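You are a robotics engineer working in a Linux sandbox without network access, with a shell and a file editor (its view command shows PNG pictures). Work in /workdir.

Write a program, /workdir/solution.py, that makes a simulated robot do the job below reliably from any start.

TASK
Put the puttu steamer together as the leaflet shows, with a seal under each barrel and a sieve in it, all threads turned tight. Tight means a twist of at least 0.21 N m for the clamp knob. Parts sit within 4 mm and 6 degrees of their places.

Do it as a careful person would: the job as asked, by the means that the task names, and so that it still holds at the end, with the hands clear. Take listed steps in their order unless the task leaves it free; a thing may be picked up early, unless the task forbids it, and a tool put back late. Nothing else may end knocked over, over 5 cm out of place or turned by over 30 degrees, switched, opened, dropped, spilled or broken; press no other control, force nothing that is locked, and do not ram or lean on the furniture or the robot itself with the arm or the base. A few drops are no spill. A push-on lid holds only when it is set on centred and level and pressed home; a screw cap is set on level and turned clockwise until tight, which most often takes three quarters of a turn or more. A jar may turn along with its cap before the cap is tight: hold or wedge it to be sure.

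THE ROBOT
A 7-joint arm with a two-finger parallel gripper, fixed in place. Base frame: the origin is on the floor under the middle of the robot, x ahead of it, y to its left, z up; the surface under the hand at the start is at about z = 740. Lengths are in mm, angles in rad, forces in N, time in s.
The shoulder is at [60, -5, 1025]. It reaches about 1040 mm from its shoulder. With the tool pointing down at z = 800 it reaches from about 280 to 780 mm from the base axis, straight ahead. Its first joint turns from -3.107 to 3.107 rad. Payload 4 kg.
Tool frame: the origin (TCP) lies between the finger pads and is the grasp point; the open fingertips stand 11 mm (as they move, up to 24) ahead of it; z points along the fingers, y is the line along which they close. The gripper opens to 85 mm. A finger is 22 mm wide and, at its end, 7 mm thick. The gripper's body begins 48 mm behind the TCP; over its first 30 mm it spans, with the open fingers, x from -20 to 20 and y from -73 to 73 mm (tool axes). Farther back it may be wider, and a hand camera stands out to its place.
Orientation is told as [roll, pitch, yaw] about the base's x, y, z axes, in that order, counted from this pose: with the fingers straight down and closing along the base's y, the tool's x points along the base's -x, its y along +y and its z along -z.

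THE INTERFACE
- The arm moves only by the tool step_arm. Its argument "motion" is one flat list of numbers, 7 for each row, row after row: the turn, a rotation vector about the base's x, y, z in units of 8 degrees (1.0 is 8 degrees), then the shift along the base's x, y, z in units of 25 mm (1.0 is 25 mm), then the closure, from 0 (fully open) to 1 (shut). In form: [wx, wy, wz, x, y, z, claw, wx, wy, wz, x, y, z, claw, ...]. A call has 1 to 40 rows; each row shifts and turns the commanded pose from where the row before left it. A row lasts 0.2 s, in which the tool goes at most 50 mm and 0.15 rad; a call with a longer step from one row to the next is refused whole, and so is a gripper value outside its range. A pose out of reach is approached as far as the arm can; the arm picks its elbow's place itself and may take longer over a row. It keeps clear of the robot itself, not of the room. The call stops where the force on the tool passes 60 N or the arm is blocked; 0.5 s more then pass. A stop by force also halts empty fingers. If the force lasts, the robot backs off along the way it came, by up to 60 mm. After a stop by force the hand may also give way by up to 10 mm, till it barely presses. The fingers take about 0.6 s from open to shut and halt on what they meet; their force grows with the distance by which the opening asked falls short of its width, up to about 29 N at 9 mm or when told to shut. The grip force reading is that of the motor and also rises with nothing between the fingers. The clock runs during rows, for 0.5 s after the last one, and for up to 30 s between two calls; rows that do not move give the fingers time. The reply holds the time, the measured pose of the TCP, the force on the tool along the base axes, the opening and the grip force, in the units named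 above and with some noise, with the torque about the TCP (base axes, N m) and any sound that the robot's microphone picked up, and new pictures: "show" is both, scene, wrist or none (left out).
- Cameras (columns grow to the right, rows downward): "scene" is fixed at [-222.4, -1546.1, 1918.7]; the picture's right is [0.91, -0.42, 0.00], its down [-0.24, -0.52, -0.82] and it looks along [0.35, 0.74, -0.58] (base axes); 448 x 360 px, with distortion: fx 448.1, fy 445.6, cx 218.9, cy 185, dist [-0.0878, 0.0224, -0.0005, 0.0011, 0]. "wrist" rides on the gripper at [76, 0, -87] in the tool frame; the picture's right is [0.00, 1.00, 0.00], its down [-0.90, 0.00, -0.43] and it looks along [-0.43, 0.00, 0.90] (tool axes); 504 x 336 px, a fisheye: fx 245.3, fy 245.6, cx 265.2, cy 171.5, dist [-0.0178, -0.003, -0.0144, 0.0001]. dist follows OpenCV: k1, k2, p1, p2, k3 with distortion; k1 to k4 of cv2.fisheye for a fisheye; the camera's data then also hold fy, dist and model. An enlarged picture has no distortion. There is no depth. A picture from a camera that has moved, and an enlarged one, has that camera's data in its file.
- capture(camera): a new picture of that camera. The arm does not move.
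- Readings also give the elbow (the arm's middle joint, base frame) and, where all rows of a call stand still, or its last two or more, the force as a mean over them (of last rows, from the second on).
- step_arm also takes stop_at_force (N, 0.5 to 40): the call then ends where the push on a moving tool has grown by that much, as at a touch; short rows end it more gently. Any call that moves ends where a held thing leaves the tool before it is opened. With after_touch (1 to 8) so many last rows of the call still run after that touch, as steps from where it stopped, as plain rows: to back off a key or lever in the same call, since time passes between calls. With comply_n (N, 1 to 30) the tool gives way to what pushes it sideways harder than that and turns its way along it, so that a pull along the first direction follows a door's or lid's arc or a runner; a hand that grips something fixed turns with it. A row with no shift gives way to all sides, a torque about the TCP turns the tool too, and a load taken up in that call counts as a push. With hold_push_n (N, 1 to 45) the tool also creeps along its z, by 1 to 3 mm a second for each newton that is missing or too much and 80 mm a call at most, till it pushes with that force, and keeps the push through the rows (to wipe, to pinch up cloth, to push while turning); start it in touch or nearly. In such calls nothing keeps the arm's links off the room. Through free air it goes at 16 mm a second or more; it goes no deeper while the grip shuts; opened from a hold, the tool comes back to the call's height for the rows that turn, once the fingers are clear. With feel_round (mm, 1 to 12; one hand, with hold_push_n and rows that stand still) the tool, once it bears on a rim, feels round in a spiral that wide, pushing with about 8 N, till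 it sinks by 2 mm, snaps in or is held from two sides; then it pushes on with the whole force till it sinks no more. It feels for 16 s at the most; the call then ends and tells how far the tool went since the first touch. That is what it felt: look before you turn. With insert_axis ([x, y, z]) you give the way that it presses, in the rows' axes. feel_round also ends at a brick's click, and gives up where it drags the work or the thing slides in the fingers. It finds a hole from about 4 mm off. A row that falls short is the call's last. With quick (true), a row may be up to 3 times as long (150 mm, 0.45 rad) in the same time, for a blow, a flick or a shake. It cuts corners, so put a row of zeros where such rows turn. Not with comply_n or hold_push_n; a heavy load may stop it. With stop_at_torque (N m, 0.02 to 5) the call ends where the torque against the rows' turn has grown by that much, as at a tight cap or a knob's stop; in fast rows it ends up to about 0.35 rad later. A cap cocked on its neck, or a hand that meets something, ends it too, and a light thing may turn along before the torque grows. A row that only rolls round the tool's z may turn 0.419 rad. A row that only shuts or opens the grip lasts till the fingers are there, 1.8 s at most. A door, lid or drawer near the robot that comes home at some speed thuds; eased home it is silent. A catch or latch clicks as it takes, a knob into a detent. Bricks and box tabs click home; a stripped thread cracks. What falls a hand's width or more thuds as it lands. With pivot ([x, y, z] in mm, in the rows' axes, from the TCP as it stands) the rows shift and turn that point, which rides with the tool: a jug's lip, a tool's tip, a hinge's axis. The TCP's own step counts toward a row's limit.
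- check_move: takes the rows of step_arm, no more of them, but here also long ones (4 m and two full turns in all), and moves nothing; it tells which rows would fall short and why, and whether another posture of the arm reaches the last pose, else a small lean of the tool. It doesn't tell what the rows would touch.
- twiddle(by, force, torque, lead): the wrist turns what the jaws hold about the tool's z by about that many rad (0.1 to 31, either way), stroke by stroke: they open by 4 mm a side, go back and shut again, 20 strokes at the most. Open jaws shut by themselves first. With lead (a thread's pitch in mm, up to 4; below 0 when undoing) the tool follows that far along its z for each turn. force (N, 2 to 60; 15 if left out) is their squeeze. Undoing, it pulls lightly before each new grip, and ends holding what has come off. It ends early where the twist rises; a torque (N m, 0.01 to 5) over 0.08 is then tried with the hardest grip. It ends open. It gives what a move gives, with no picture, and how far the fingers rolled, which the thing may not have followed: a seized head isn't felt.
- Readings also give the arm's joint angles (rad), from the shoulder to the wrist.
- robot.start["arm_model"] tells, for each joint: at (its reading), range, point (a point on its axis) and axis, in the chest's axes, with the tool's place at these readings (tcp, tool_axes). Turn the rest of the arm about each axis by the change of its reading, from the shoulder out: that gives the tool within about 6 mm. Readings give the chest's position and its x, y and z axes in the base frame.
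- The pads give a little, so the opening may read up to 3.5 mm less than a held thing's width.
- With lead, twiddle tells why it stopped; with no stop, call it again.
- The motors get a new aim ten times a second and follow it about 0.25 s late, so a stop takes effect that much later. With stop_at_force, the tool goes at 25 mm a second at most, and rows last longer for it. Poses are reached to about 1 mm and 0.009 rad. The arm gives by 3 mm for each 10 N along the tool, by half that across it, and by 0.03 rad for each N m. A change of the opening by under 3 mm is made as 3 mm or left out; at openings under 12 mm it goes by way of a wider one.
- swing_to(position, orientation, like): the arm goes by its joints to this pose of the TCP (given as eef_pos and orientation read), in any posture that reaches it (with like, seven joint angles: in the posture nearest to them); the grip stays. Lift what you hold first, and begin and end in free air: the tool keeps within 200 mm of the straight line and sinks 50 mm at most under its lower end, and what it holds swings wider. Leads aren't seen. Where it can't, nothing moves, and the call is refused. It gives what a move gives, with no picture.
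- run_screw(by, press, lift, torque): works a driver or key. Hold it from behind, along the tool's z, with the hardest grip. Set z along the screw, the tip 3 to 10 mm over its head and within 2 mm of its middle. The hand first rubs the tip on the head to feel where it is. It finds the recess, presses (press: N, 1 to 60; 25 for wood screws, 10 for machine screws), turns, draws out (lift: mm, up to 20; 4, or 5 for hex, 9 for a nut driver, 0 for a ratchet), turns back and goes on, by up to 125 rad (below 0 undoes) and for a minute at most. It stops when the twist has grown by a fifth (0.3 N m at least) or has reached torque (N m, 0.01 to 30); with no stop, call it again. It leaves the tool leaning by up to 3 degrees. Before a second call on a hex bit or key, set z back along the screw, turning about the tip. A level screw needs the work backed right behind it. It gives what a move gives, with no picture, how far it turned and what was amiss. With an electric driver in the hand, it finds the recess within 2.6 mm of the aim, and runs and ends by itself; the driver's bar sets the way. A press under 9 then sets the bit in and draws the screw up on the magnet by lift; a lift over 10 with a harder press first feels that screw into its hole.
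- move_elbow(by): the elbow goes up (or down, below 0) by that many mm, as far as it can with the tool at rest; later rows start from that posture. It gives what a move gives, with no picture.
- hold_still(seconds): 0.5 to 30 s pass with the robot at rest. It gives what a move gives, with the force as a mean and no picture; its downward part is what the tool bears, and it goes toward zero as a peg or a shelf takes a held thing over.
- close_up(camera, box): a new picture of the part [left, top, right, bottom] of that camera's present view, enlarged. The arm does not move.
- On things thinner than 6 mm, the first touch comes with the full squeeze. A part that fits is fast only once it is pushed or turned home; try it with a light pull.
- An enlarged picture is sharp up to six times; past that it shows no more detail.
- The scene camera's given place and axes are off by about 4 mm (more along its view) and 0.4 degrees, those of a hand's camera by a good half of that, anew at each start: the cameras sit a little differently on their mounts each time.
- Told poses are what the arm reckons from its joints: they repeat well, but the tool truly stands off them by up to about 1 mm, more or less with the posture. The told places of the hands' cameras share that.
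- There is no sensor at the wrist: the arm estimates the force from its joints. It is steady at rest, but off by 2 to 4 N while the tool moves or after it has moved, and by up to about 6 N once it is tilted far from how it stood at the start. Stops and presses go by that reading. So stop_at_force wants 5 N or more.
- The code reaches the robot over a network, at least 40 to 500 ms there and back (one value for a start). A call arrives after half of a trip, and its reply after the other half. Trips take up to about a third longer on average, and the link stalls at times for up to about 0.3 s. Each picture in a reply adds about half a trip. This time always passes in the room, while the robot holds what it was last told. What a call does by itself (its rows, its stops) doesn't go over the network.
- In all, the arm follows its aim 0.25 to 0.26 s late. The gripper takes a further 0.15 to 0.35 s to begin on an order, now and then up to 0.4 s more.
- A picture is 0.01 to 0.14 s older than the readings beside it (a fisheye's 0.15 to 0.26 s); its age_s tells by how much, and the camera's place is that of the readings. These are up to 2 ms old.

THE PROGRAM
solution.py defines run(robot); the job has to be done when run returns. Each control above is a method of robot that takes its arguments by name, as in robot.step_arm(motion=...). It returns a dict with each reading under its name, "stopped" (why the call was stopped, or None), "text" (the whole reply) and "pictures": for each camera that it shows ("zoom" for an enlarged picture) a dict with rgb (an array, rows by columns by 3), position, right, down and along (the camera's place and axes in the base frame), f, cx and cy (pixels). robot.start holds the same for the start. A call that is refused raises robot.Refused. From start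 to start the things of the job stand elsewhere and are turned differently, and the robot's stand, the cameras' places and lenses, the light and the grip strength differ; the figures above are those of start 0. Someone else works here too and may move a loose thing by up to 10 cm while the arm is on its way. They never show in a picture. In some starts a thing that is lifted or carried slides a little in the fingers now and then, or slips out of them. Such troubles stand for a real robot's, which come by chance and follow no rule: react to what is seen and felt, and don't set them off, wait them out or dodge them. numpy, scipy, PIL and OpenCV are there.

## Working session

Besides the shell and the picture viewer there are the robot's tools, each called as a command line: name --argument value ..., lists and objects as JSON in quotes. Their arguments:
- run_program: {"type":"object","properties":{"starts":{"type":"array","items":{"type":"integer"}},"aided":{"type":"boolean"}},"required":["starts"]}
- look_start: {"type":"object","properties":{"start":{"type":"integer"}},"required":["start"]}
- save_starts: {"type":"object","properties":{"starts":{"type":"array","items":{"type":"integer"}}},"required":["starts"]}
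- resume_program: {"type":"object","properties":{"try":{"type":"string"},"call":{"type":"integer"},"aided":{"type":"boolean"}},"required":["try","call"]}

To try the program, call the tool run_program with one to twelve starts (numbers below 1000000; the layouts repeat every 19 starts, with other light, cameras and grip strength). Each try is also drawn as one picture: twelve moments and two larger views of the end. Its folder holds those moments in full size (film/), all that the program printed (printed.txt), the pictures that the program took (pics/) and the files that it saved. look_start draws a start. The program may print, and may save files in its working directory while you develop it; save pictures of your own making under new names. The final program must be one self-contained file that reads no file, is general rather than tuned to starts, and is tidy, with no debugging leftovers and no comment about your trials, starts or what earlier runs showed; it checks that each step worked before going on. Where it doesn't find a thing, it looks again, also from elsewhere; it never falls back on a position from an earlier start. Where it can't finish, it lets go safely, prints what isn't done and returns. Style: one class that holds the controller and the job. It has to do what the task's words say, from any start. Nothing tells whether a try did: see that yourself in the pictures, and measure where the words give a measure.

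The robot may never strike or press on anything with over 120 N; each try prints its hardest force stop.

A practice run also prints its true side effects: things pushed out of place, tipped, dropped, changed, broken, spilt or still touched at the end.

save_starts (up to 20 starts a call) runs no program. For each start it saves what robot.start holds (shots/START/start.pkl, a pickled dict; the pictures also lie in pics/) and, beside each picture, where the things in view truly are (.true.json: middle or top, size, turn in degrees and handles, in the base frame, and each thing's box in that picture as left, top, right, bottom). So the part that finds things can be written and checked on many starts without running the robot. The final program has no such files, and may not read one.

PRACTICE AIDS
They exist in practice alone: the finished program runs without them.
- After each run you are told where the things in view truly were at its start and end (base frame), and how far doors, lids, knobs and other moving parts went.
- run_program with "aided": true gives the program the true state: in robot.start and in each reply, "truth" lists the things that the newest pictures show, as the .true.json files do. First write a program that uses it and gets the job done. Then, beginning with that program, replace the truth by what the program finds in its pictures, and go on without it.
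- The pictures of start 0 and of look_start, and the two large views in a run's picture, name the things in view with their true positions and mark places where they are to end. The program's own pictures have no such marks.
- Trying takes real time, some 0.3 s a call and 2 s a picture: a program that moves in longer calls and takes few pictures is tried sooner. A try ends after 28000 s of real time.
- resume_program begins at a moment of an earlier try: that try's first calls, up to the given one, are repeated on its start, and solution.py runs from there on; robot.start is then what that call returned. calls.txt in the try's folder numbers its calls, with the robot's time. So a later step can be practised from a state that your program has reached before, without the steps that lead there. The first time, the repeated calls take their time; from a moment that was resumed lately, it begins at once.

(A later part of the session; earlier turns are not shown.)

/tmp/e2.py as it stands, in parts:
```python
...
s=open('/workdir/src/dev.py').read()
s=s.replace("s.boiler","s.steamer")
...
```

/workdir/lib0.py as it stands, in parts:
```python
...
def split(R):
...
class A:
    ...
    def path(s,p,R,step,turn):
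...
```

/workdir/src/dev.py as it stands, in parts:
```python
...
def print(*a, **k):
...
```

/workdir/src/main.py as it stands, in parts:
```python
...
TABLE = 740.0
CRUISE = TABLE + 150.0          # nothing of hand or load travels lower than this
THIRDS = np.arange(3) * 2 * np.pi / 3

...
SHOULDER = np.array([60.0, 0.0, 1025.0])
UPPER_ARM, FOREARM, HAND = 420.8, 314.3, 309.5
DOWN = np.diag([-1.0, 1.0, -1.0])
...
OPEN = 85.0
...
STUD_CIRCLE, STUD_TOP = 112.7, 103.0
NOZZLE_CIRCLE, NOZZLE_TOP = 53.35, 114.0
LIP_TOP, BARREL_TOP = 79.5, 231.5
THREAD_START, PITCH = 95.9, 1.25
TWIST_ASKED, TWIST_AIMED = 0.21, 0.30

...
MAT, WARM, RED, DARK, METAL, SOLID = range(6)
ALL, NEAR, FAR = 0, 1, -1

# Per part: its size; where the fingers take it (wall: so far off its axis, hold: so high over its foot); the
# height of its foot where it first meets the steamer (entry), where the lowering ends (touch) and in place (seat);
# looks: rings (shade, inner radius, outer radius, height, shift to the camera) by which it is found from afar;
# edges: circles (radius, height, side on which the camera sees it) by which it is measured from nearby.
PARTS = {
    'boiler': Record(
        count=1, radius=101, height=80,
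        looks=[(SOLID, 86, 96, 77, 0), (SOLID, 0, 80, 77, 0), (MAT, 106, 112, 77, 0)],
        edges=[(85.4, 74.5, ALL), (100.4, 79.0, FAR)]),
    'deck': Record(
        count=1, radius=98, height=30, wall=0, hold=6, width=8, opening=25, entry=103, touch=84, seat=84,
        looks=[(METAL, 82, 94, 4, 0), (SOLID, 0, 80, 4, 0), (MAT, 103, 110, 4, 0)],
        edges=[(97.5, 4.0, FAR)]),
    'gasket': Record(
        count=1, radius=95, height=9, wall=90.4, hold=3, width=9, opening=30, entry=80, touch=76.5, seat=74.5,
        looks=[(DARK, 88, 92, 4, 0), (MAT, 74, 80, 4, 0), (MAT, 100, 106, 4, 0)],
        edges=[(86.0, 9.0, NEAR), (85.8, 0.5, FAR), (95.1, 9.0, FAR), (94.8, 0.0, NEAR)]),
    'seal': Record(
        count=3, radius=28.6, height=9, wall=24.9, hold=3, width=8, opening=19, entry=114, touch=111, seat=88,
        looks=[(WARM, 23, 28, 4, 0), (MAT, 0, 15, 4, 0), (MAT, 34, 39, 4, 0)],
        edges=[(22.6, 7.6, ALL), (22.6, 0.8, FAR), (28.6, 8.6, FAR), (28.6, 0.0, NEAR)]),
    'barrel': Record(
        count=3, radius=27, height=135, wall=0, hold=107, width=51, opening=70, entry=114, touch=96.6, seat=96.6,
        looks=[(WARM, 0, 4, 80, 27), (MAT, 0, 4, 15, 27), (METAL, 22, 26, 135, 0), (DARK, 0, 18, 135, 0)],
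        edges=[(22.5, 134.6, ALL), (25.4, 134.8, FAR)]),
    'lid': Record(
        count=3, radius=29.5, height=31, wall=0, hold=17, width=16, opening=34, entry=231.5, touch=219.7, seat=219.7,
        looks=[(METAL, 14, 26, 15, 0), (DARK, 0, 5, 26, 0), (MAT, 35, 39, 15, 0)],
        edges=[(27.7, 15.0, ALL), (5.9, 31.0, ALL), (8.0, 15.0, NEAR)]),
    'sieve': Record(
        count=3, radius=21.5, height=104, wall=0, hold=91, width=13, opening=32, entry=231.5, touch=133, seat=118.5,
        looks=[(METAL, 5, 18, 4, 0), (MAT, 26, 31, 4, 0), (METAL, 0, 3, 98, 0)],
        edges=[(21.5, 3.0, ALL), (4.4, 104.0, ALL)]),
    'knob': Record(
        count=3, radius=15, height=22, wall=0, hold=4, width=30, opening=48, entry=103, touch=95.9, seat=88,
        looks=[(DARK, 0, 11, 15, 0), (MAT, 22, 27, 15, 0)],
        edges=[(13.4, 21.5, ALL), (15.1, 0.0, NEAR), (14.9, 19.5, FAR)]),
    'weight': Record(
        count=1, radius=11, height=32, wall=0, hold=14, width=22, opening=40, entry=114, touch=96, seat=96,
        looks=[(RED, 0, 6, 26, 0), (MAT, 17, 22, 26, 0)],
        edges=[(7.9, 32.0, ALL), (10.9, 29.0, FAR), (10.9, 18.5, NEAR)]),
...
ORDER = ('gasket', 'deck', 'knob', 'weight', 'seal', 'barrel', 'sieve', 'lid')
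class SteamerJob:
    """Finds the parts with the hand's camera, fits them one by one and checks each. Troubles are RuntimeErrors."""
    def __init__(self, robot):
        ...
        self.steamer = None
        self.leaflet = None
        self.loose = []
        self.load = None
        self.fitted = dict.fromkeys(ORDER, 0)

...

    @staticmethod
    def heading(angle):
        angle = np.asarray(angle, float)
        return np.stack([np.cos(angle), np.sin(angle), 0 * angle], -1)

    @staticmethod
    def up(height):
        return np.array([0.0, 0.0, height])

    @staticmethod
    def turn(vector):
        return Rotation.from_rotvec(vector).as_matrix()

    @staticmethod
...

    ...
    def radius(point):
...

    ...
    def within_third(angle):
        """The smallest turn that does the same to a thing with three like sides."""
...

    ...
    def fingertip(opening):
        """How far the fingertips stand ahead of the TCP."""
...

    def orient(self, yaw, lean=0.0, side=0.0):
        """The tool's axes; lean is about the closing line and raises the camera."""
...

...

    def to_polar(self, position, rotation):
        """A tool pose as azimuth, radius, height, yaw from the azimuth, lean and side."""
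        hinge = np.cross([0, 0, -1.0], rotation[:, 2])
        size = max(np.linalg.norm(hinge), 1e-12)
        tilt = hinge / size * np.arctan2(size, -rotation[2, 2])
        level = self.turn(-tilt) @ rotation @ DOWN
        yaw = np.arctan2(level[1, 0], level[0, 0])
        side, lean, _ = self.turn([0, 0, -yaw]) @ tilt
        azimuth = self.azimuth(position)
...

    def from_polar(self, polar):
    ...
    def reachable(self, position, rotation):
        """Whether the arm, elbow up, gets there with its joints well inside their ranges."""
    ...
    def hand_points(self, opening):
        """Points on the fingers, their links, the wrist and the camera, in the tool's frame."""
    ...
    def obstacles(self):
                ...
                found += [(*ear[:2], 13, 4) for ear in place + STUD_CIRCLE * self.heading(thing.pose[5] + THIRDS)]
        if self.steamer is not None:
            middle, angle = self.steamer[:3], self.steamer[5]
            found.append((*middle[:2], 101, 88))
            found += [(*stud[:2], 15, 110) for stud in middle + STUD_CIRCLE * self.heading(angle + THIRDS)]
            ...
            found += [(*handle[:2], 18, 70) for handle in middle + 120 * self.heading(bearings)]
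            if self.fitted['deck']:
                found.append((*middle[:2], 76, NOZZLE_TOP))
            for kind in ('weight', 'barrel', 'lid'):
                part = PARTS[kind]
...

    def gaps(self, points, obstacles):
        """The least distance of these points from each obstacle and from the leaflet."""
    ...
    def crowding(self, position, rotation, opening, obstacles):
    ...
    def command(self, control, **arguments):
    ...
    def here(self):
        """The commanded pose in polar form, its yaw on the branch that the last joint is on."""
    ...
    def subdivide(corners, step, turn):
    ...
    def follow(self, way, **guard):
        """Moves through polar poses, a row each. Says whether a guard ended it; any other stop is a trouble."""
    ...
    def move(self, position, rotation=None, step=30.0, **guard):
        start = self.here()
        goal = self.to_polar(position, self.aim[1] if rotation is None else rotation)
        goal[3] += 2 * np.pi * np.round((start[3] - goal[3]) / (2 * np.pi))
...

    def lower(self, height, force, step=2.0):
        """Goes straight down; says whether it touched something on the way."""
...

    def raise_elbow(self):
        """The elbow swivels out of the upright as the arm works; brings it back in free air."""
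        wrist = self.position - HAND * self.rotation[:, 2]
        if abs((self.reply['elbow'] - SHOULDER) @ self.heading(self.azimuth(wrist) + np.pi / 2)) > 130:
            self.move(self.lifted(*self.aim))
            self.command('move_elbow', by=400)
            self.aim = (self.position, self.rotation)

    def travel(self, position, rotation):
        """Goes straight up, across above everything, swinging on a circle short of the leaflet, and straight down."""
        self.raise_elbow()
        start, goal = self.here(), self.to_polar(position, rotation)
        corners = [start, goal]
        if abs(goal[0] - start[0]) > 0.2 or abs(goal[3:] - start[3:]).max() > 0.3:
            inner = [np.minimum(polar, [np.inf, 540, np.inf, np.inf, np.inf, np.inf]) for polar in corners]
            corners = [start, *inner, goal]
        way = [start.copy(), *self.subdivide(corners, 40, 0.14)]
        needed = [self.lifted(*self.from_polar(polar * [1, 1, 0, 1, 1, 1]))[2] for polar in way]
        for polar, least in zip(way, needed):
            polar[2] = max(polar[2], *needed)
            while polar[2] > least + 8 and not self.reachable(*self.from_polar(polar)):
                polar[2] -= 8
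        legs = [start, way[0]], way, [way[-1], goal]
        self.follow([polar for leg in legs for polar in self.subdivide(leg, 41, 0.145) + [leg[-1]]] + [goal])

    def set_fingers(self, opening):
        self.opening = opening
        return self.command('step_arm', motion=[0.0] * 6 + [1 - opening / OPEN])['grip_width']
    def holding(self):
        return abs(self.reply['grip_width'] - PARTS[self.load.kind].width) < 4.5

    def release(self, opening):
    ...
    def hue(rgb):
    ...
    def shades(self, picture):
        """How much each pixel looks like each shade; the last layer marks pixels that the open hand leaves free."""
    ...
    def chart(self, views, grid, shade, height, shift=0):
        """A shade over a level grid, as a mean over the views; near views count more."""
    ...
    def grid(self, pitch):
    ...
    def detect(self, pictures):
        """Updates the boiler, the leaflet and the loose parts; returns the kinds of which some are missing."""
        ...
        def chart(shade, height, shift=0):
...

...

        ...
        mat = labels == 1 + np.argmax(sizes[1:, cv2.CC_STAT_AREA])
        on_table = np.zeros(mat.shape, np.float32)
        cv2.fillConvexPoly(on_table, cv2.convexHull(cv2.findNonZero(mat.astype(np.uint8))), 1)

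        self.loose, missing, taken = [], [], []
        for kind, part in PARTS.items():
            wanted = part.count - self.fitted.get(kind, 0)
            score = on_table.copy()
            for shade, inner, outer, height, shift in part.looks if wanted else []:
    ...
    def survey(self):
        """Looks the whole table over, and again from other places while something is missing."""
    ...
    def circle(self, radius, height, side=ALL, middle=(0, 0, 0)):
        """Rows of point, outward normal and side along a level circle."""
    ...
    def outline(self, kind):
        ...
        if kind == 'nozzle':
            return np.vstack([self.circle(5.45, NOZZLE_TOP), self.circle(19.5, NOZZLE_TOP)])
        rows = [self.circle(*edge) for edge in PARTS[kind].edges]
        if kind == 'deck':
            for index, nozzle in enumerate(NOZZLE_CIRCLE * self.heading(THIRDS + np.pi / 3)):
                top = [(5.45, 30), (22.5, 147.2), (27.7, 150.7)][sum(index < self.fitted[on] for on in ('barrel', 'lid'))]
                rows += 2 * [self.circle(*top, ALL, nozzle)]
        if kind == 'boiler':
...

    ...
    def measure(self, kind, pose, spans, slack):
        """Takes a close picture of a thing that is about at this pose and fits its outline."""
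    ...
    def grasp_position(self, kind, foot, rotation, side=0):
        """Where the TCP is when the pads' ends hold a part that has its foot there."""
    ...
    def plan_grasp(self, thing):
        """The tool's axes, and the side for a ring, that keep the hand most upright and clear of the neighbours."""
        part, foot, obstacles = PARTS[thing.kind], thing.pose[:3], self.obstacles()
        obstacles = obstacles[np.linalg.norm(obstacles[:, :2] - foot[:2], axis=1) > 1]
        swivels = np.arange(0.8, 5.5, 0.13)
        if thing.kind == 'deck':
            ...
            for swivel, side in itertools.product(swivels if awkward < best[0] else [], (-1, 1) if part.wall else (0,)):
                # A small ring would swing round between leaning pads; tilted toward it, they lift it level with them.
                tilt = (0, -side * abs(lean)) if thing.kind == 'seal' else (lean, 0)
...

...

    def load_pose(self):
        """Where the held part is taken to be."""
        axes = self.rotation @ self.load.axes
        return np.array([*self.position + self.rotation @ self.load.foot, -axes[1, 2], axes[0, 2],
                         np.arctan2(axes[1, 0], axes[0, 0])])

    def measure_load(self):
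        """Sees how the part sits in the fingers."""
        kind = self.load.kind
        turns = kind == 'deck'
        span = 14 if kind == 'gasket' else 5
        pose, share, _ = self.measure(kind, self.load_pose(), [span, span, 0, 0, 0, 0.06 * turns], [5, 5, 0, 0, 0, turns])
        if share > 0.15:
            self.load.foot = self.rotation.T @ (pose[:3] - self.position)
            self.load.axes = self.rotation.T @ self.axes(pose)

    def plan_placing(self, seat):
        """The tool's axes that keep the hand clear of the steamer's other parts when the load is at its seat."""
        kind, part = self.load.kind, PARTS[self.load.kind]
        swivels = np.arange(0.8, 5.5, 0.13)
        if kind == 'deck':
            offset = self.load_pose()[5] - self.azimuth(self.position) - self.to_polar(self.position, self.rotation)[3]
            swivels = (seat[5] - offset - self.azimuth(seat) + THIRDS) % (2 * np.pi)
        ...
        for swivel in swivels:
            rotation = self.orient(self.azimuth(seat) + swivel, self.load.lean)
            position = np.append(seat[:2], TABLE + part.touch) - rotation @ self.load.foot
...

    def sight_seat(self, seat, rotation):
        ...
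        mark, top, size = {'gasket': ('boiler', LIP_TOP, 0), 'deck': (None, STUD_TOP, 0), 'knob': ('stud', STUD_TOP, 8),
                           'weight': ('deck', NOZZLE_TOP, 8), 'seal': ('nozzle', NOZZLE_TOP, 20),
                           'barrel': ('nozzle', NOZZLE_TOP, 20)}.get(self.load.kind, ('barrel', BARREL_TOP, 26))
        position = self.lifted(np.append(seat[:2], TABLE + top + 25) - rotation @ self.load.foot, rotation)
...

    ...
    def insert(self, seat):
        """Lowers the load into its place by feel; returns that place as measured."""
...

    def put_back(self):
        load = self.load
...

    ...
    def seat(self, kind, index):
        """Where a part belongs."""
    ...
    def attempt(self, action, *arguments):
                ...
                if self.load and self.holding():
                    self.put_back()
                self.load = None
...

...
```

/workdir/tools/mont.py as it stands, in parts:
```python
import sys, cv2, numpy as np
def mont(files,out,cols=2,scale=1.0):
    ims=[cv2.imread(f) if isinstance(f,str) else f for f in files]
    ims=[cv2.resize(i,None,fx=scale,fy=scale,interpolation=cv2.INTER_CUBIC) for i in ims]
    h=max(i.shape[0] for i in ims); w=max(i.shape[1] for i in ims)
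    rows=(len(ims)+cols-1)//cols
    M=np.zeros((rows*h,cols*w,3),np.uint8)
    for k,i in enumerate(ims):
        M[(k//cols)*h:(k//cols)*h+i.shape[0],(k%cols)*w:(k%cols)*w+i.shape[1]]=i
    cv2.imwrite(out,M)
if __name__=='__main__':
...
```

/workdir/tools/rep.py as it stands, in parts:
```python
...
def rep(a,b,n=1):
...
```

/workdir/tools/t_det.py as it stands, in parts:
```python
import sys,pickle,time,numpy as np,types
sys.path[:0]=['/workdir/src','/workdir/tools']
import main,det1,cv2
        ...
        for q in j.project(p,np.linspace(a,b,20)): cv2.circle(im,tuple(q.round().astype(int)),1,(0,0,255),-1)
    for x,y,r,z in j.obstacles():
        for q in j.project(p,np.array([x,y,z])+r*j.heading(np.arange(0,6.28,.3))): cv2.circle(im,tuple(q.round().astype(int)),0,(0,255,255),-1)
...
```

View /workdir/v/a.png

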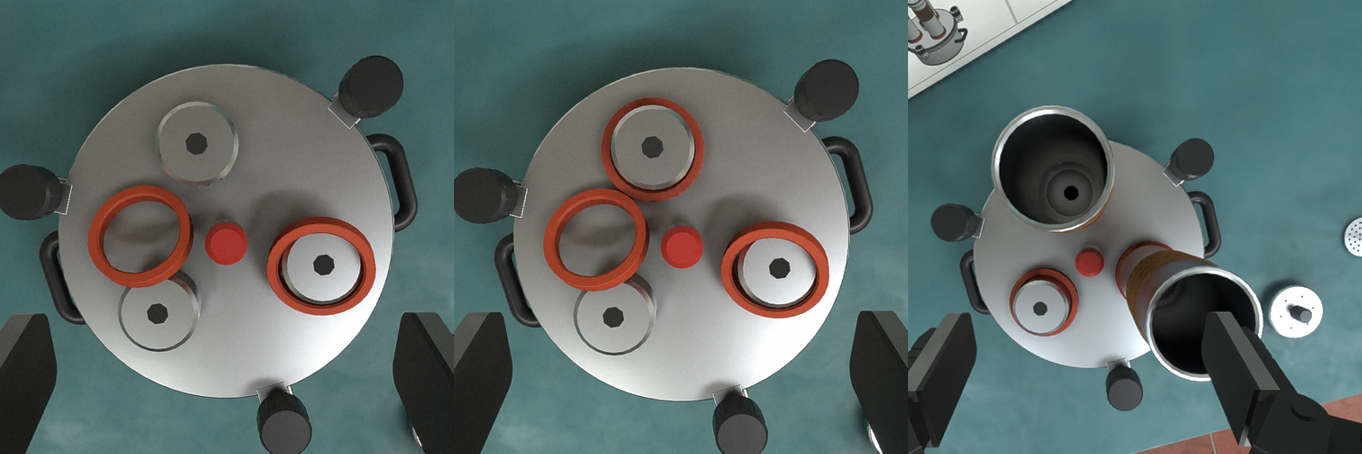

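```bash
cd /workdir; cp src/main.py src/main_v2.py; cat > /tmp/e5.py <<'E'
import sys; sys.path.insert(0,'/workdir/tools')
from rep import *
rep("""CRUISE = TABLE + 150.0          # nothing of hand or load travels lower than this
""","""CRUISE = TABLE + 150.0          # the empty hand travels above the tallest part
CARRY = TABLE + 55.0            # a load travels above the flat parts, and higher where it has to
""")
rep("TWIST_ASKED, TWIST_AIMED = 0.21, 0.30","TWIST_ASKED = 0.21")
a=S[0].index("# Per part:"); b=S[0].index("ORDER = ")
S[0]=S[0][:a]+'''# Per part: its size; where the fingers take it (wall: so far off its axis, hold: so high over its foot); the
# height of its foot where it first meets the steamer (entry), where the lowering ends (touch) and in place (seat);
# looks: rings (shade, inner radius, outer radius, height, shift to the camera) by which it is found from afar;
# edges: circles (radius, height, side on which the camera sees it) by which it is measured from nearby;
# body: its pieces (shade, radius, bottom, top); rests: the tilts at which it can lie on the table;
# girth: where it is taken when it has tipped over (height on its axis, width there).
PARTS = {
    'boiler': Record(
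        count=1, radius=101, height=80,
        looks=[(SOLID, 86, 96, 77, 0), (SOLID, 0, 80, 77, 0), (MAT, 106, 112, 77, 0)],
        edges=[(85.4, 74.5, ALL), (100.4, 79.0, FAR)]),
    'deck': Record(
        count=1, radius=98, height=30, wall=0, hold=6, width=8, opening=25, entry=103, touch=84, seat=84,
        looks=[(METAL, 82, 94, 4, 0), (SOLID, 0, 80, 4, 0), (MAT, 103, 110, 4, 0)],
        edges=[(97.5, 4.0, FAR)],
        body=[(METAL, 97.5, 0, 4)], rests=[0], girth=(22, 8)),
    'gasket': Record(
        count=1, radius=95, height=9, wall=90.4, hold=3, width=9, opening=30, entry=80, touch=76.5, seat=74.5,
        looks=[(DARK, 88, 92, 4, 0), (MAT, 74, 80, 4, 0), (MAT, 100, 106, 4, 0)],
        edges=[(86.0, 9.0, NEAR), (85.8, 0.5, FAR), (95.1, 9.0, FAR), (94.8, 0.0, NEAR)],
        body=[(DARK, 95, 0, 9)], rests=[0], girth=(9, 9)),
    'seal': Record(
        count=3, radius=28.6, height=9, wall=24.9, hold=3, width=8, opening=19, entry=114, touch=111, seat=88,
        looks=[(WARM, 23, 28, 4, 0), (MAT, 0, 15, 4, 0), (MAT, 34, 39, 4, 0)],
        edges=[(22.6, 7.6, ALL), (22.6, 0.8, FAR), (28.6, 8.6, FAR), (28.6, 0.0, NEAR)],
        body=[(WARM, 28.6, 0, 8.6)], rests=[0], girth=(9, 8)),
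    'lid': Record(
        count=3, radius=29.5, height=31, wall=0, hold=17, width=16, opening=34, entry=231.5, touch=219.7, seat=219.7,
        looks=[(METAL, 14, 26, 15, 0), (DARK, 0, 5, 26, 0), (MAT, 35, 39, 15, 0)],
        edges=[(27.7, 15.0, ALL), (29.5, 13.2, FAR), (5.9, 31.0, ALL), (8.0, 29.0, FAR), (8.0, 15.0, NEAR)],
        body=[(METAL, 29.5, 0, 15), (DARK, 8, 15, 31)], rests=[0, 1.57, 2.5], girth=(8, 59)),
    'sieve': Record(
        count=3, radius=21.5, height=104, wall=0, hold=91, width=13, opening=32, entry=231.5, touch=133, seat=118.5,
        looks=[(METAL, 5, 18, 4, 0), (MAT, 26, 31, 4, 0), (METAL, 0, 3, 98, 0)],
        edges=[(21.5, 3.0, ALL), (4.4, 104.0, ALL)],
        body=[(METAL, 21.5, 0, 3), (METAL, 2.5, 3, 90), (METAL, 6.5, 90, 104)], rests=[0, 1.72], girth=(97, 13)),
    'knob': Record(
        count=3, radius=15, height=22, wall=0, hold=4, width=30, opening=48, entry=103, touch=95.9, seat=88,
        looks=[(DARK, 0, 11, 15, 0), (MAT, 22, 27, 15, 0)],
        edges=[(13.4, 21.5, ALL), (15.1, 0.0, NEAR), (14.9, 19.5, FAR)],
        body=[(DARK, 15, 0, 21.5)], rests=[0, 1.57, 3.14], girth=(13, 30)),
    'weight': Record(
        count=1, radius=11, height=32, wall=0, hold=14, width=22, opening=40, entry=114, touch=96, seat=96,
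        looks=[(RED, 0, 6, 26, 0), (MAT, 17, 22, 26, 0)],
        edges=[(7.9, 32.0, ALL), (10.9, 29.0, FAR), (10.9, 18.5, NEAR)],
        body=[(METAL, 11, 0, 18), (RED, 11, 18, 32)], rests=[0, 1.57, 3.14], girth=(18, 22)),
    'barrel': Record(
        count=3, radius=27, height=135, wall=0, hold=107, width=51, opening=70, entry=114, touch=96.6, seat=96.6,
        looks=[(WARM, 0, 4, 80, 27), (MAT, 0, 4, 15, 27), (METAL, 22, 26, 135, 0), (DARK, 0, 18, 135, 0)],
        edges=[(22.5, 134.6, ALL), (25.4, 134.8, FAR)],
        body=[(METAL, 25.4, 0, 45), (WARM, 27, 45, 105), (METAL, 25.4, 105, 135)], rests=[0, 1.57], girth=(118, 51)),
}
'''+S[0][b:]
rep("""        self.leaflet = None
        self.loose = []
""","""        self.leaflet = None
        self.spots = None               # places on the table that are well away from its edge
        self.loose = []
""")
add('axes','''
    @staticmethod
    def pose_of(foot, axes):
        hinge = np.cross([0, 0, 1.0], axes[:, 2])
        size = max(np.linalg.norm(hinge), 1e-12)
        tilt = hinge / size * np.arctan2(size, axes[2, 2])
        level = Rotation.from_rotvec(-tilt).as_matrix() @ axes
        return np.array([*foot, *tilt[:2], np.arctan2(level[1, 0], level[0, 0])])

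    def astray(self, thing):
        """Whether a part does not stand upright on the table."""
        return np.hypot(*thing.pose[3:5]) > 0.1 or thing.pose[2] > TABLE + 5
''')
meth('to_polar','''
    def to_polar(self, position, rotation):
        """A tool pose as azimuth, radius, height, yaw from the azimuth, lean and side."""
        *tilt, yaw = self.pose_of(position, rotation @ DOWN)[3:]
        side, lean, _ = self.turn([0, 0, -yaw]) @ [*tilt, 0]
        azimuth = self.azimuth(position)
        return np.array([azimuth, self.radius(position), position[2], (yaw - azimuth) % (2 * np.pi), lean, side])
''')
meth('obstacles','''
    def skin(self, kind):
        """Points on a part's surface, in its own frame."""
        ring = self.heading(np.arange(24) * np.pi / 12)
        points = [radius * ring + self.up(height) for _, radius, bottom, top in PARTS[kind].body
                  for height in np.linspace(bottom, top, 2 + int((top - bottom) / 25))]
        return np.vstack(points + ([radius * ring for radius in (30, 65, STUD_CIRCLE + 13)] if kind == 'deck' else []))

    def columns(self, things):
        """Upright cylinders (x, y, radius, top) that enclose these parts."""
        found = []
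        for thing in things:
            part, (x, y, z), angle = PARTS[thing.kind], thing.pose[:3], thing.pose[5]
            if np.hypot(*thing.pose[3:5]) > 0.1:
                found += [(*point[:2], 6, point[2] + 2) for point in self.skin(thing.kind)[::2] @ self.axes(thing.pose).T + [x, y, z]]
            elif thing.kind == 'deck':
                found += [(x, y, part.radius, z + 4), (x, y, 4, z + part.height)]
                found += [(x + u, y + v, 13, z + 4) for u, v, _ in STUD_CIRCLE * self.heading(angle + THIRDS)]
                found += [(x + u, y + v, 22, z + part.height) for u, v, _ in NOZZLE_CIRCLE * self.heading(angle + np.pi / 3 + THIRDS)]
            else:
                found.append((x, y, part.radius, z + part.height))
        return np.reshape(found, (-1, 4))

    def installed(self, kinds=ORDER):
        return [Record(kind=kind, pose=self.seat(kind, index)) for kind in kinds for index in range(self.fitted[kind])]

    def obstacles(self, but=None):
        """The robot's column and all that is on the table, as upright cylinders."""
        found = [(*SHOULDER[:2], 75, TABLE + 360)]
        if self.steamer is not None:
            middle, angle = self.steamer[:3], self.steamer[5]
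            found.append((*middle[:2], PARTS['boiler'].radius, TABLE + LIP_TOP))
            found += [(*stud[:2], 13, TABLE + STUD_TOP) for stud in middle + STUD_CIRCLE * self.heading(angle + THIRDS)]
            bearings = angle + np.add.outer([-np.pi / 2, np.pi / 2], [-0.24, 0, 0.24]).ravel()
            found += [(*handle[:2], 18, TABLE + 70) for handle in middle + 120 * self.heading(bearings)]
        return np.vstack([found, self.columns([thing for thing in self.loose if thing is not but] + self.installed())])
''')
meth('lifted','''
    def bulk(self, opening, load):
        """Points on the hand and its load, in the tool's frame."""
        points = self.hand_points(opening)
        return np.vstack([points, self.skin(load.kind) @ load.axes.T + load.foot]) if load else points

    def lifted(self, position, rotation, floor=None):
        """The lowest position, from this one up, at which hand and load are clear of everything."""
        points = self.bulk(self.load.width if self.load else self.opening, self.load) @ rotation.T + position
        obstacles = self.obstacles()[1:]
        rise = max(0.0, (floor or (CARRY if self.load else CRUISE)) - points[:, 2].min())
        while len(obstacles) and self.gaps(points + self.up(rise), obstacles).min() < 16:
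            rise += 8
        return position + self.up(rise)
''')
meth('raise_elbow','''
    def raise_elbow(self):
        """The elbow swivels out of the upright as the arm works; brings it back in free air."""
        wrist = self.position - HAND * self.rotation[:, 2]
        if abs((self.reply['elbow'] - SHOULDER) @ self.heading(self.azimuth(wrist) + np.pi / 2)) > 130:
            self.move(self.lifted(*self.aim))
            self.command('move_elbow', by=400)
            self.aim = (self.position, self.rotation)
''')
meth('travel','''
    def travel(self, position, rotation):
        """Goes straight up, across above everything, swinging on a circle short of the leaflet, and straight down."""
        self.raise_elbow()
        start, goal = self.here(), self.to_polar(position, rotation)
        corners, step = [start, goal], 30 if self.load else 40
        if abs(goal[0] - start[0]) > 0.2 or abs(goal[3:] - start[3:]).max() > 0.3:
            inner = [np.minimum(polar, [np.inf, 540, np.inf, np.inf, np.inf, np.inf]) for polar in corners]
            corners = [start, *inner, goal]
        way = [start.copy(), *self.subdivide(corners, step, 0.14)]
        needed = [self.lifted(*self.from_polar(polar * [1, 1, 0, 1, 1, 1]))[2] for polar in way]
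        for index, polar in enumerate(way):
            polar[2] = max(min(max(needed[:index + 3]), max(needed[max(index - 2, 0):])), 0 if self.load else polar[2])
            while polar[2] > needed[index] + 8 and not self.reachable(*self.from_polar(polar)):
                polar[2] -= 8
        way[0][2], way[-1][2] = max(way[0][2], start[2]), max(way[-1][2], goal[2])
        legs = [start, way[0]], way, [way[-1], goal]
        self.follow([polar for leg in legs for polar in self.subdivide(leg, 1.2 * step, 0.145) + [leg[-1]]] + [goal])
''')
rep("return abs(self.reply['grip_width'] - PARTS[self.load.kind].width) < 4.5","return abs(self.reply['grip_width'] - self.load.width) < 4.5")
rep("""        cv2.fillConvexPoly(on_table, cv2.convexHull(cv2.findNonZero(mat.astype(np.uint8))), 1)
""","""        cv2.fillConvexPoly(on_table, cv2.convexHull(cv2.findNonZero(mat.astype(np.uint8))), 1)
        inside = pitch * cv2.distanceTransform(on_table, cv2.DIST_L2, 5)
        self.spots = grid[::16, ::16][inside[::16, ::16] > 100]
""")
rep("on_table = np.zeros(mat.shape, np.float32)","on_table = np.zeros(mat.shape, np.uint8)")
rep("score = on_table.copy()","score = (inside > 0.8 * part.radius).astype(np.float32)")
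rep("""            if self.steamer is not None:
                pose[5] = self.steamer[5] + self.within_third(pose[5] - self.steamer[5])
""","""            if self.fitted['deck']:
                pose[5] = self.steamer[5]
""")
rep("""            start = self.here()
            raised =""","""            self.raise_elbow()
            start = self.here()
            raised =""")
rep("""            return np.vstack([self.circle(5.45, NOZZLE_TOP), self.circle(19.5, NOZZLE_TOP)])""","""            return self.circle(5.45, NOZZLE_TOP)""")
rep("""'seal': ('nozzle', NOZZLE_TOP, 20),
                           'barrel': ('nozzle', NOZZLE_TOP, 20)}""","""'seal': ('nozzle', NOZZLE_TOP, 11),
                           'barrel': ('nozzle', NOZZLE_TOP, 11)}""")
rep("""        part, foot, obstacles = PARTS[thing.kind], thing.pose[:3], self.obstacles()
        obstacles = obstacles[np.linalg.norm(obstacles[:, :2] - foot[:2], axis=1) > 1]
""","""        part, foot, obstacles = PARTS[thing.kind], thing.pose[:3], self.obstacles(but=thing)
""")
rep("# A small ring would swing round between leaning pads; tilted toward it, they lift it level with them.","# A small ring would swing round between leaning pads, so the hand tilts sideways for it.")
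meth('pick','''
    def grip(self, thing, position, rotation, width, slack):
        """Lowers the open fingers round a part, shuts them and lifts it off."""
        opening = self.opening
        if self.lower(position[2], 9, step=5):
            raise RuntimeError(f'the fingers met something on their way to the {thing.kind}')
        if abs(self.set_fingers(0) - width) > min(slack, width - 3):
            self.set_fingers(opening)
            raise RuntimeError(f'the fingers missed the {thing.kind}')
        azimuth, _, _, swivel, lean, _ = self.to_polar(self.position, self.rotation)
        held = self.orient(azimuth + swivel, lean, self.to_polar(position, rotation)[5])
        foot = self.rotation.T @ (thing.pose[:3] - self.position)
        foot[1] = rotation[:, 1] @ (thing.pose[:3] - position)
        self.loose = [other for other in self.loose if other is not thing]
        self.load = Record(kind=thing.kind, foot=foot, axes=held.T @ self.axes(thing.pose), width=self.reply['grip_width'])
        self.move(position + self.up(12), step=6)

    def pick(self, thing):
        """Takes a part that stands on the table."""
        kind, part = thing.kind, PARTS[thing.kind]
        rotation, side = self.plan_grasp(thing)
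        clearance = self.up(part.height - part.hold + 38)
        self.opening = part.opening
        self.travel(self.grasp_position(kind, thing.pose[:3], rotation, side) + clearance, rotation)
        turns = kind == 'deck'
        pose, share, _ = self.measure(kind, thing.pose, [10, 10, 0, 0, 0, 0.06 * turns], [10, 10, 0, 0, 0, turns])
        if share < 0.4:
            self.loose = [other for other in self.loose if other is not thing]
            raise RuntimeError(f'the {kind} is not where it was')
        thing.pose = pose
        position = self.grasp_position(kind, pose[:3], rotation, side)
        self.move(position + self.up(part.height - part.hold + 12), rotation)
        self.grip(thing, position, rotation, part.width, 4)
''')
meth('load_pose','''
    def load_pose(self):
        """Where the held part is taken to be."""
        return self.pose_of(self.position + self.rotation @ self.load.foot, self.rotation @ self.load.axes)
''')
meth('measure_load','''
    def measure_load(self):
        """Sees how the part sits in the fingers: it may have slid down, and a ring may have swung or sagged."""
        kind = self.load.kind
        spans, slack = {'gasket': ([14, 14, 6, 0, 0, 0], [8, 8, 5, 0.05, 0.05, 0]),
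                        'seal': ([3, 3, 6, 0, 0, 0], [1.5, 1.5, 5, 0.1, 0.1, 0]),
                        'deck': ([0, 0, 6, 0, 0, 0.06], [1, 1, 5, 0, 0, 0.1])}.get(kind, ([2, 2, 6, 0, 0, 0], [0.7, 0.7, 5, 0, 0, 0]))
        pose, share, _ = self.measure(kind, self.load_pose() - [0, 0, 3, 0, 0, 0], spans, slack)
        if share > 0.35:
            self.load.foot = self.rotation.T @ (pose[:3] - self.position)
            self.load.axes = self.rotation.T @ self.axes(pose)

    def upright_tilt(self):
        """The tool's lean and side at which its load is upright."""
        return self.to_polar(self.position, self.load.axes.T)[4:]
''')
rep("rotation = self.orient(self.azimuth(seat) + swivel, self.load.lean)","rotation = self.orient(self.azimuth(seat) + swivel, *self.upright_tilt())")
rep("""            if kind == 'deck':
                held = rotation @ self.load.axes
                rotation = self.turn([0, 0, self.within_third(seat[5] - np.arctan2(held[1, 0], held[0, 0]))]) @ rotation
""","""            held = self.pose_of(seat[:3], rotation @ self.load.axes)
            twist = self.within_third(seat[5] - held[5]) if kind == 'deck' else 0
            rotation = self.turn([0, 0, twist]) @ self.turn([*-held[3:5], 0]) @ rotation
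""")
meth('put_back','''
    def sunk(self, points, position, rotation, gap):
        """The position, above or under this one, at which the lowest of these points is so high over the table."""
        return np.append(position[:2], TABLE + gap - (points @ rotation[2]).min())

    def clear_of_table(self, position, rotation, opening):
        points = self.hand_points(opening)
        return np.all(points @ rotation[2] + position[2] > TABLE + np.where(points[:, 2] < -30, 12, 1))

    def set_down(self):
        """Puts the load on a free spot of the table, as near to upright as the hand can lean; returns that spot."""
        load, obstacles = self.load, self.obstacles()
        opening = min(load.width + 14, OPEN)
        body, bulk = self.skin(load.kind) @ load.axes.T + load.foot, self.bulk(load.width, load)
        ideal, side = self.upright_tilt()
        plans = []
        for lean in sorted(np.append(np.arange(-0.5, 1.65, 0.1), np.clip(ideal, -0.5, 1.6)), key=lambda lean: abs(lean - ideal)):
            for spot, swivel in itertools.product(self.spots, np.pi + np.array([0, -0.7, 0.7, -1.5, 1.5])):
                rotation = self.orient(self.azimuth(spot) + swivel, lean, side)
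                position = self.sunk(bulk, spot - rotation @ body.mean(0), rotation, 0)
                if not self.clear_of_table(position + self.up(1.5), rotation, opening):
                    break
                if self.reachable(position, rotation) and self.reachable(position + self.up(120), rotation):
                    room = self.gaps(bulk @ rotation.T + position, obstacles).min()
                    if room > 22:
                        detour = np.linalg.norm(spot[:2] - self.position[:2]) + 2 * max(self.radius(spot) - 600, 0)
                        plans.append((detour / 5 + 10 * abs(swivel - np.pi) - min(room, 70), spot, position, rotation))
            if plans:
                break
        else:
            raise RuntimeError(f'no spot is free for the {load.kind}')
        _, spot, position, rotation = min(plans, key=lambda plan: plan[0])
        self.travel(position + self.up(30), rotation)
        self.lower(position[2] - 2, 6)
        self.release(opening)
        self.move(self.aim[0] - 25 * rotation[:, 2], step=12)
        self.loose.append(Record(kind=load.kind, pose=np.append(spot, [0, 0, 0])))
        return spot

    def plan_rescue(self, thing):
        """A grasp of a stray part from which the hand can turn it upright, or at least take it to the table."""
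        part, axes, obstacles = PARTS[thing.kind], self.axes(thing.pose), self.obstacles(but=thing)
        tilt, toward = np.hypot(*thing.pose[3:5]), np.arctan2(axes[1, 2], axes[0, 2])
        height, width = part.girth if tilt > 0.9 or part.wall else (part.hold + 8, part.width)
        middle = thing.pose[:3] + height * axes[:, 2]
        yaws = toward + (np.arange(2) * np.pi if 0.3 < tilt < 2.9 and not part.wall else np.arange(24) * np.pi / 12)
        plans = []
        for yaw, lean, side in itertools.product(yaws, np.arange(-0.5, 1.15, 0.1), (-1, 1) if part.wall else (0,)):
            rotation = self.orient(yaw, lean)
            outward = rotation[:, 1] - axes[:, 2] * (rotation[:, 1] @ axes[:, 2])
            pinch = middle + side * part.wall * outward / np.linalg.norm(outward)
            position = pinch - (self.fingertip(width) - 7) * rotation[:, 2]
            position[2] = max(position[2], self.sunk(self.hand_points(width), position, rotation, 1.5)[2])
            if self.clear_of_table(position, rotation, width) and self.reachable(position, rotation) \\
                    and self.reachable(position + self.up(120), rotation):
                upright = self.to_polar(position, axes.T @ rotation)[4]
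                cost = 60 * abs(lean) - pinch[2] if tilt < 0.9 or part.wall else 20 * abs(lean) + 60 * abs(upright - 0.3)
                plans.append((cost + self.crowding(position, rotation, width + 16, obstacles), position, rotation, width))
        if not plans:
            raise RuntimeError(f'the stray {thing.kind} is out of reach')
        return min(plans, key=lambda plan: plan[0])[1:]

    def rescue(self, thing):
        """Takes a part that has tipped over or fallen on the steamer, and stands it on the table."""
        position, rotation, width = self.plan_rescue(thing)
        self.opening = min(width + 18, OPEN)
        self.travel(position + self.up(45), rotation)
        self.grip(thing, position, rotation, width, 12)
        return self.set_down()
''')
rep("self.put_back()","self.set_down()")
save()
E
python3 /tmp/e5.py; python3 tools/t_det.py 2>&1 | cut -c1-200; python3 - <<'E'
import sys,pickle,glob,types,numpy as np
sys.path[:0]=['/workdir/src']
import main
for k,n in ((8,16),(8,28),(6,None)):
    f=f'runs/027_start{k}/survey{n}.pkl' if n else sorted(glob.glob(f'runs/027_start{k}/survey*.pkl'),key=lambda s:int(s.split('survey')[1][:-4]))[-2]
    S=pickle.load(open(f,'rb'))
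    j=main.SteamerJob(types.SimpleNamespace(start=pickle.load(open(f'/workdir/shots/{k}/start.pkl','rb'))))
    h=j.hue(np.array([p['rgb'] for p in S])); j.mat_hue=np.median(h[h<-.2])
    print(f,j.detect(S),[(t.kind[:3],*t.pose[:2].astype(int).tolist(),round(float(t.score),2)) for t in j.loose if t.kind in('knob','barrel')],len(j.spots))
E
```

```text
0 3.0s [] B[ 448.75 -118.75    3.17] L[703.77 -71.18   0.19] |dec 85 |gas 86 |sea 84 80 38 |lid 90 82 82 |sie 90 89 87 |kno 95 89 85 |wei 94 |bar 52 50 47
1 3.0s [] B[ 551.25 -121.25    3.12] L[ 809.17 -236.41   -0.07] |dec 84 |gas 87 |sea 83 81 66 |lid 86 77 73 |sie 90 89 87 |kno 97 96 85 |wei 93 |bar 67 39 37
2 2.7s [] B[ 308.75 -401.25    2.33] L[ 451.29 -555.26   -0.88] |dec 80 |gas 73(7) |sea 65 63(7) 58(8) |lid 76(7) 69(11) 68(7) |sie 84(9) 79(7) 74 |kno 93 92 82 |wei 73(8) |bar 44 39(9) 39
3 2.8s [] B[ 378.75 -401.25    2.37] L[ 457.78 -581.12   -0.58] |dec 80 |gas 84 |sea 70 67 49 |lid 81(6) 74(8) 69 |sie 86 85 82 |kno 96 96 94 |wei 93 |bar 57 53 44
6 2.8s [] B[ 306.25 -406.25    2.35] L[ 437.91 -623.46   -0.82] |dec 83 |gas 75 |sea 83 76 71 |lid 93 88 81 |sie 94 91 88 |kno 94 93 88 |wei 87 |bar 65 50 46
9 2.5s [] B[ 451.25 -123.75    3.14] L[ 684.38 -228.95    0.22] |dec 82 |gas 85 |sea 83 81 70 |lid 74 67 67 |sie 88 85 85 |kno 93 92 92 |wei 94 |bar 56 46 42
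10 2.7s [] B[ 448.75 -121.25    3.17] L[705.73 -96.65  -0.09] |dec 80 |gas 91 |sea 74 69 51 |lid 89 76 75 |sie 90(7) 89(8) 87(9) |kno 94 89 88 |wei 70 |bar 71 59 53
11 2.7s [] B[451.25 -71.25   3.12] L[648.6   85.93  -0.22] |dec 84 |gas 79 |sea 85 80 80 |lid 95 89 88 |sie 92 90 88 |kno 92 90 89 |wei 92 |bar 63 60 48
12 3.0s [] B[ 376.25 -403.75    2.37] L[ 593.86 -535.62   -0.8 ] |dec 85 |gas 81 |sea 83 83 79 |lid 95 91 87 |sie 92 88 86 |kno 92 81 81 |wei 94 |bar 51 45 41
15 3.1s [] B[ 411.25 -438.75    2.38] L[ 499.73 -693.28   -0.79] |dec 82 |gas 78 |sea 82 81 77 |lid 90 72 25(9) |sie 91 90 89 |kno 96 79 71 |wei 94 |bar 68 58 52
17 3.5s [] B[ 503.75 -171.25    3.13] L[ 729.65 -269.15   -0.05] |dec 84 |gas 81 |sea 85 84 76 |lid 78 72 69 |sie 87 83 81 |kno 93 93 89 |wei 91 |bar 62 58 30
18 3.2s [] B[ 451.25 -168.75    3.12] L[ 695.79 -263.33   -0.13] |dec 82 |gas 69 |sea 82 70 63 |lid 84 83 82 |sie 86 75 64 |kno 90 85 79 |wei 93 |bar 61 49 35
runs/027_start8/survey16.pkl ['knob'] [('kno', 266, -153, 0.92), ('kno', 308, -321, 0.92), ('bar', 331, 381, 0.6), ('bar', 518, 538, 0.51), ('bar', 521, 421, 0.35)] 351
runs/027_start8/survey28.pkl ['knob'] [('kno', 308, -321, 0.97), ('kno', 266, -153, 0.93), ('bar', 331, 381, 0.6), ('bar', 516, 538, 0.47), ('bar', 521, 421, 0.36)] 341
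runs/027_start6/survey577.pkl ['gasket', 'seal', 'knob', 'weight'] [('bar', 636, -113, 0.55), ('bar', 693, 51, 0.39), ('bar', 756, -61, 0.39)] 343
```

```bash
cd /workdir; cat > tools/t_chart.py <<'E'
import sys,pickle,glob,types,numpy as np,cv2
sys.path[:0]=['/workdir/src','/workdir/tools']
import main
from mont import mont
ims=[]
for k,f in ((8,'runs/027_start8/survey28.pkl'),(15,'runs/017_start15/survey.pkl')):
    S=pickle.load(open(f,'rb'))
    j=main.SteamerJob(types.SimpleNamespace(start=pickle.load(open(f'/workdir/shots/{k}/start.pkl','rb'))))
    h=j.hue(np.array([p['rgb'] for p in S])); j.mat_hue=np.median(h[h<-.2]); j.detect(S)
    g=j.grid(2.5); v=[(p,j.shades(p)) for p in S]
    m=j.chart(v,g,main.MAT,4); d=j.chart(v,g,main.DARK,15)
    im=(np.dstack([m,m,np.maximum(m,d)])*255).astype(np.uint8)
    _, labels, sizes, _ = cv2.connectedComponentsWithStats((m > 0.8).astype(np.uint8)); mat = labels == 1 + np.argmax(sizes[1:, cv2.CC_STAT_AREA])
    cv2.polylines(im,[cv2.convexHull(cv2.findNonZero(mat.astype(np.uint8)))],True,(0,255,0))
    for t in j.loose: cv2.circle(im,(int((t.pose[0]-g[0,0,0])/2.5),int((t.pose[1]-g[0,0,1])/2.5)),int(main.PARTS[t.kind].radius/2.5),(255,0,0))
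    ims.append(im[0:680,230:800][::-1].copy())
mont(ims,'v/a.png',2,1.2)
E
python3 tools/t_chart.py
```

```text
(no output)
```

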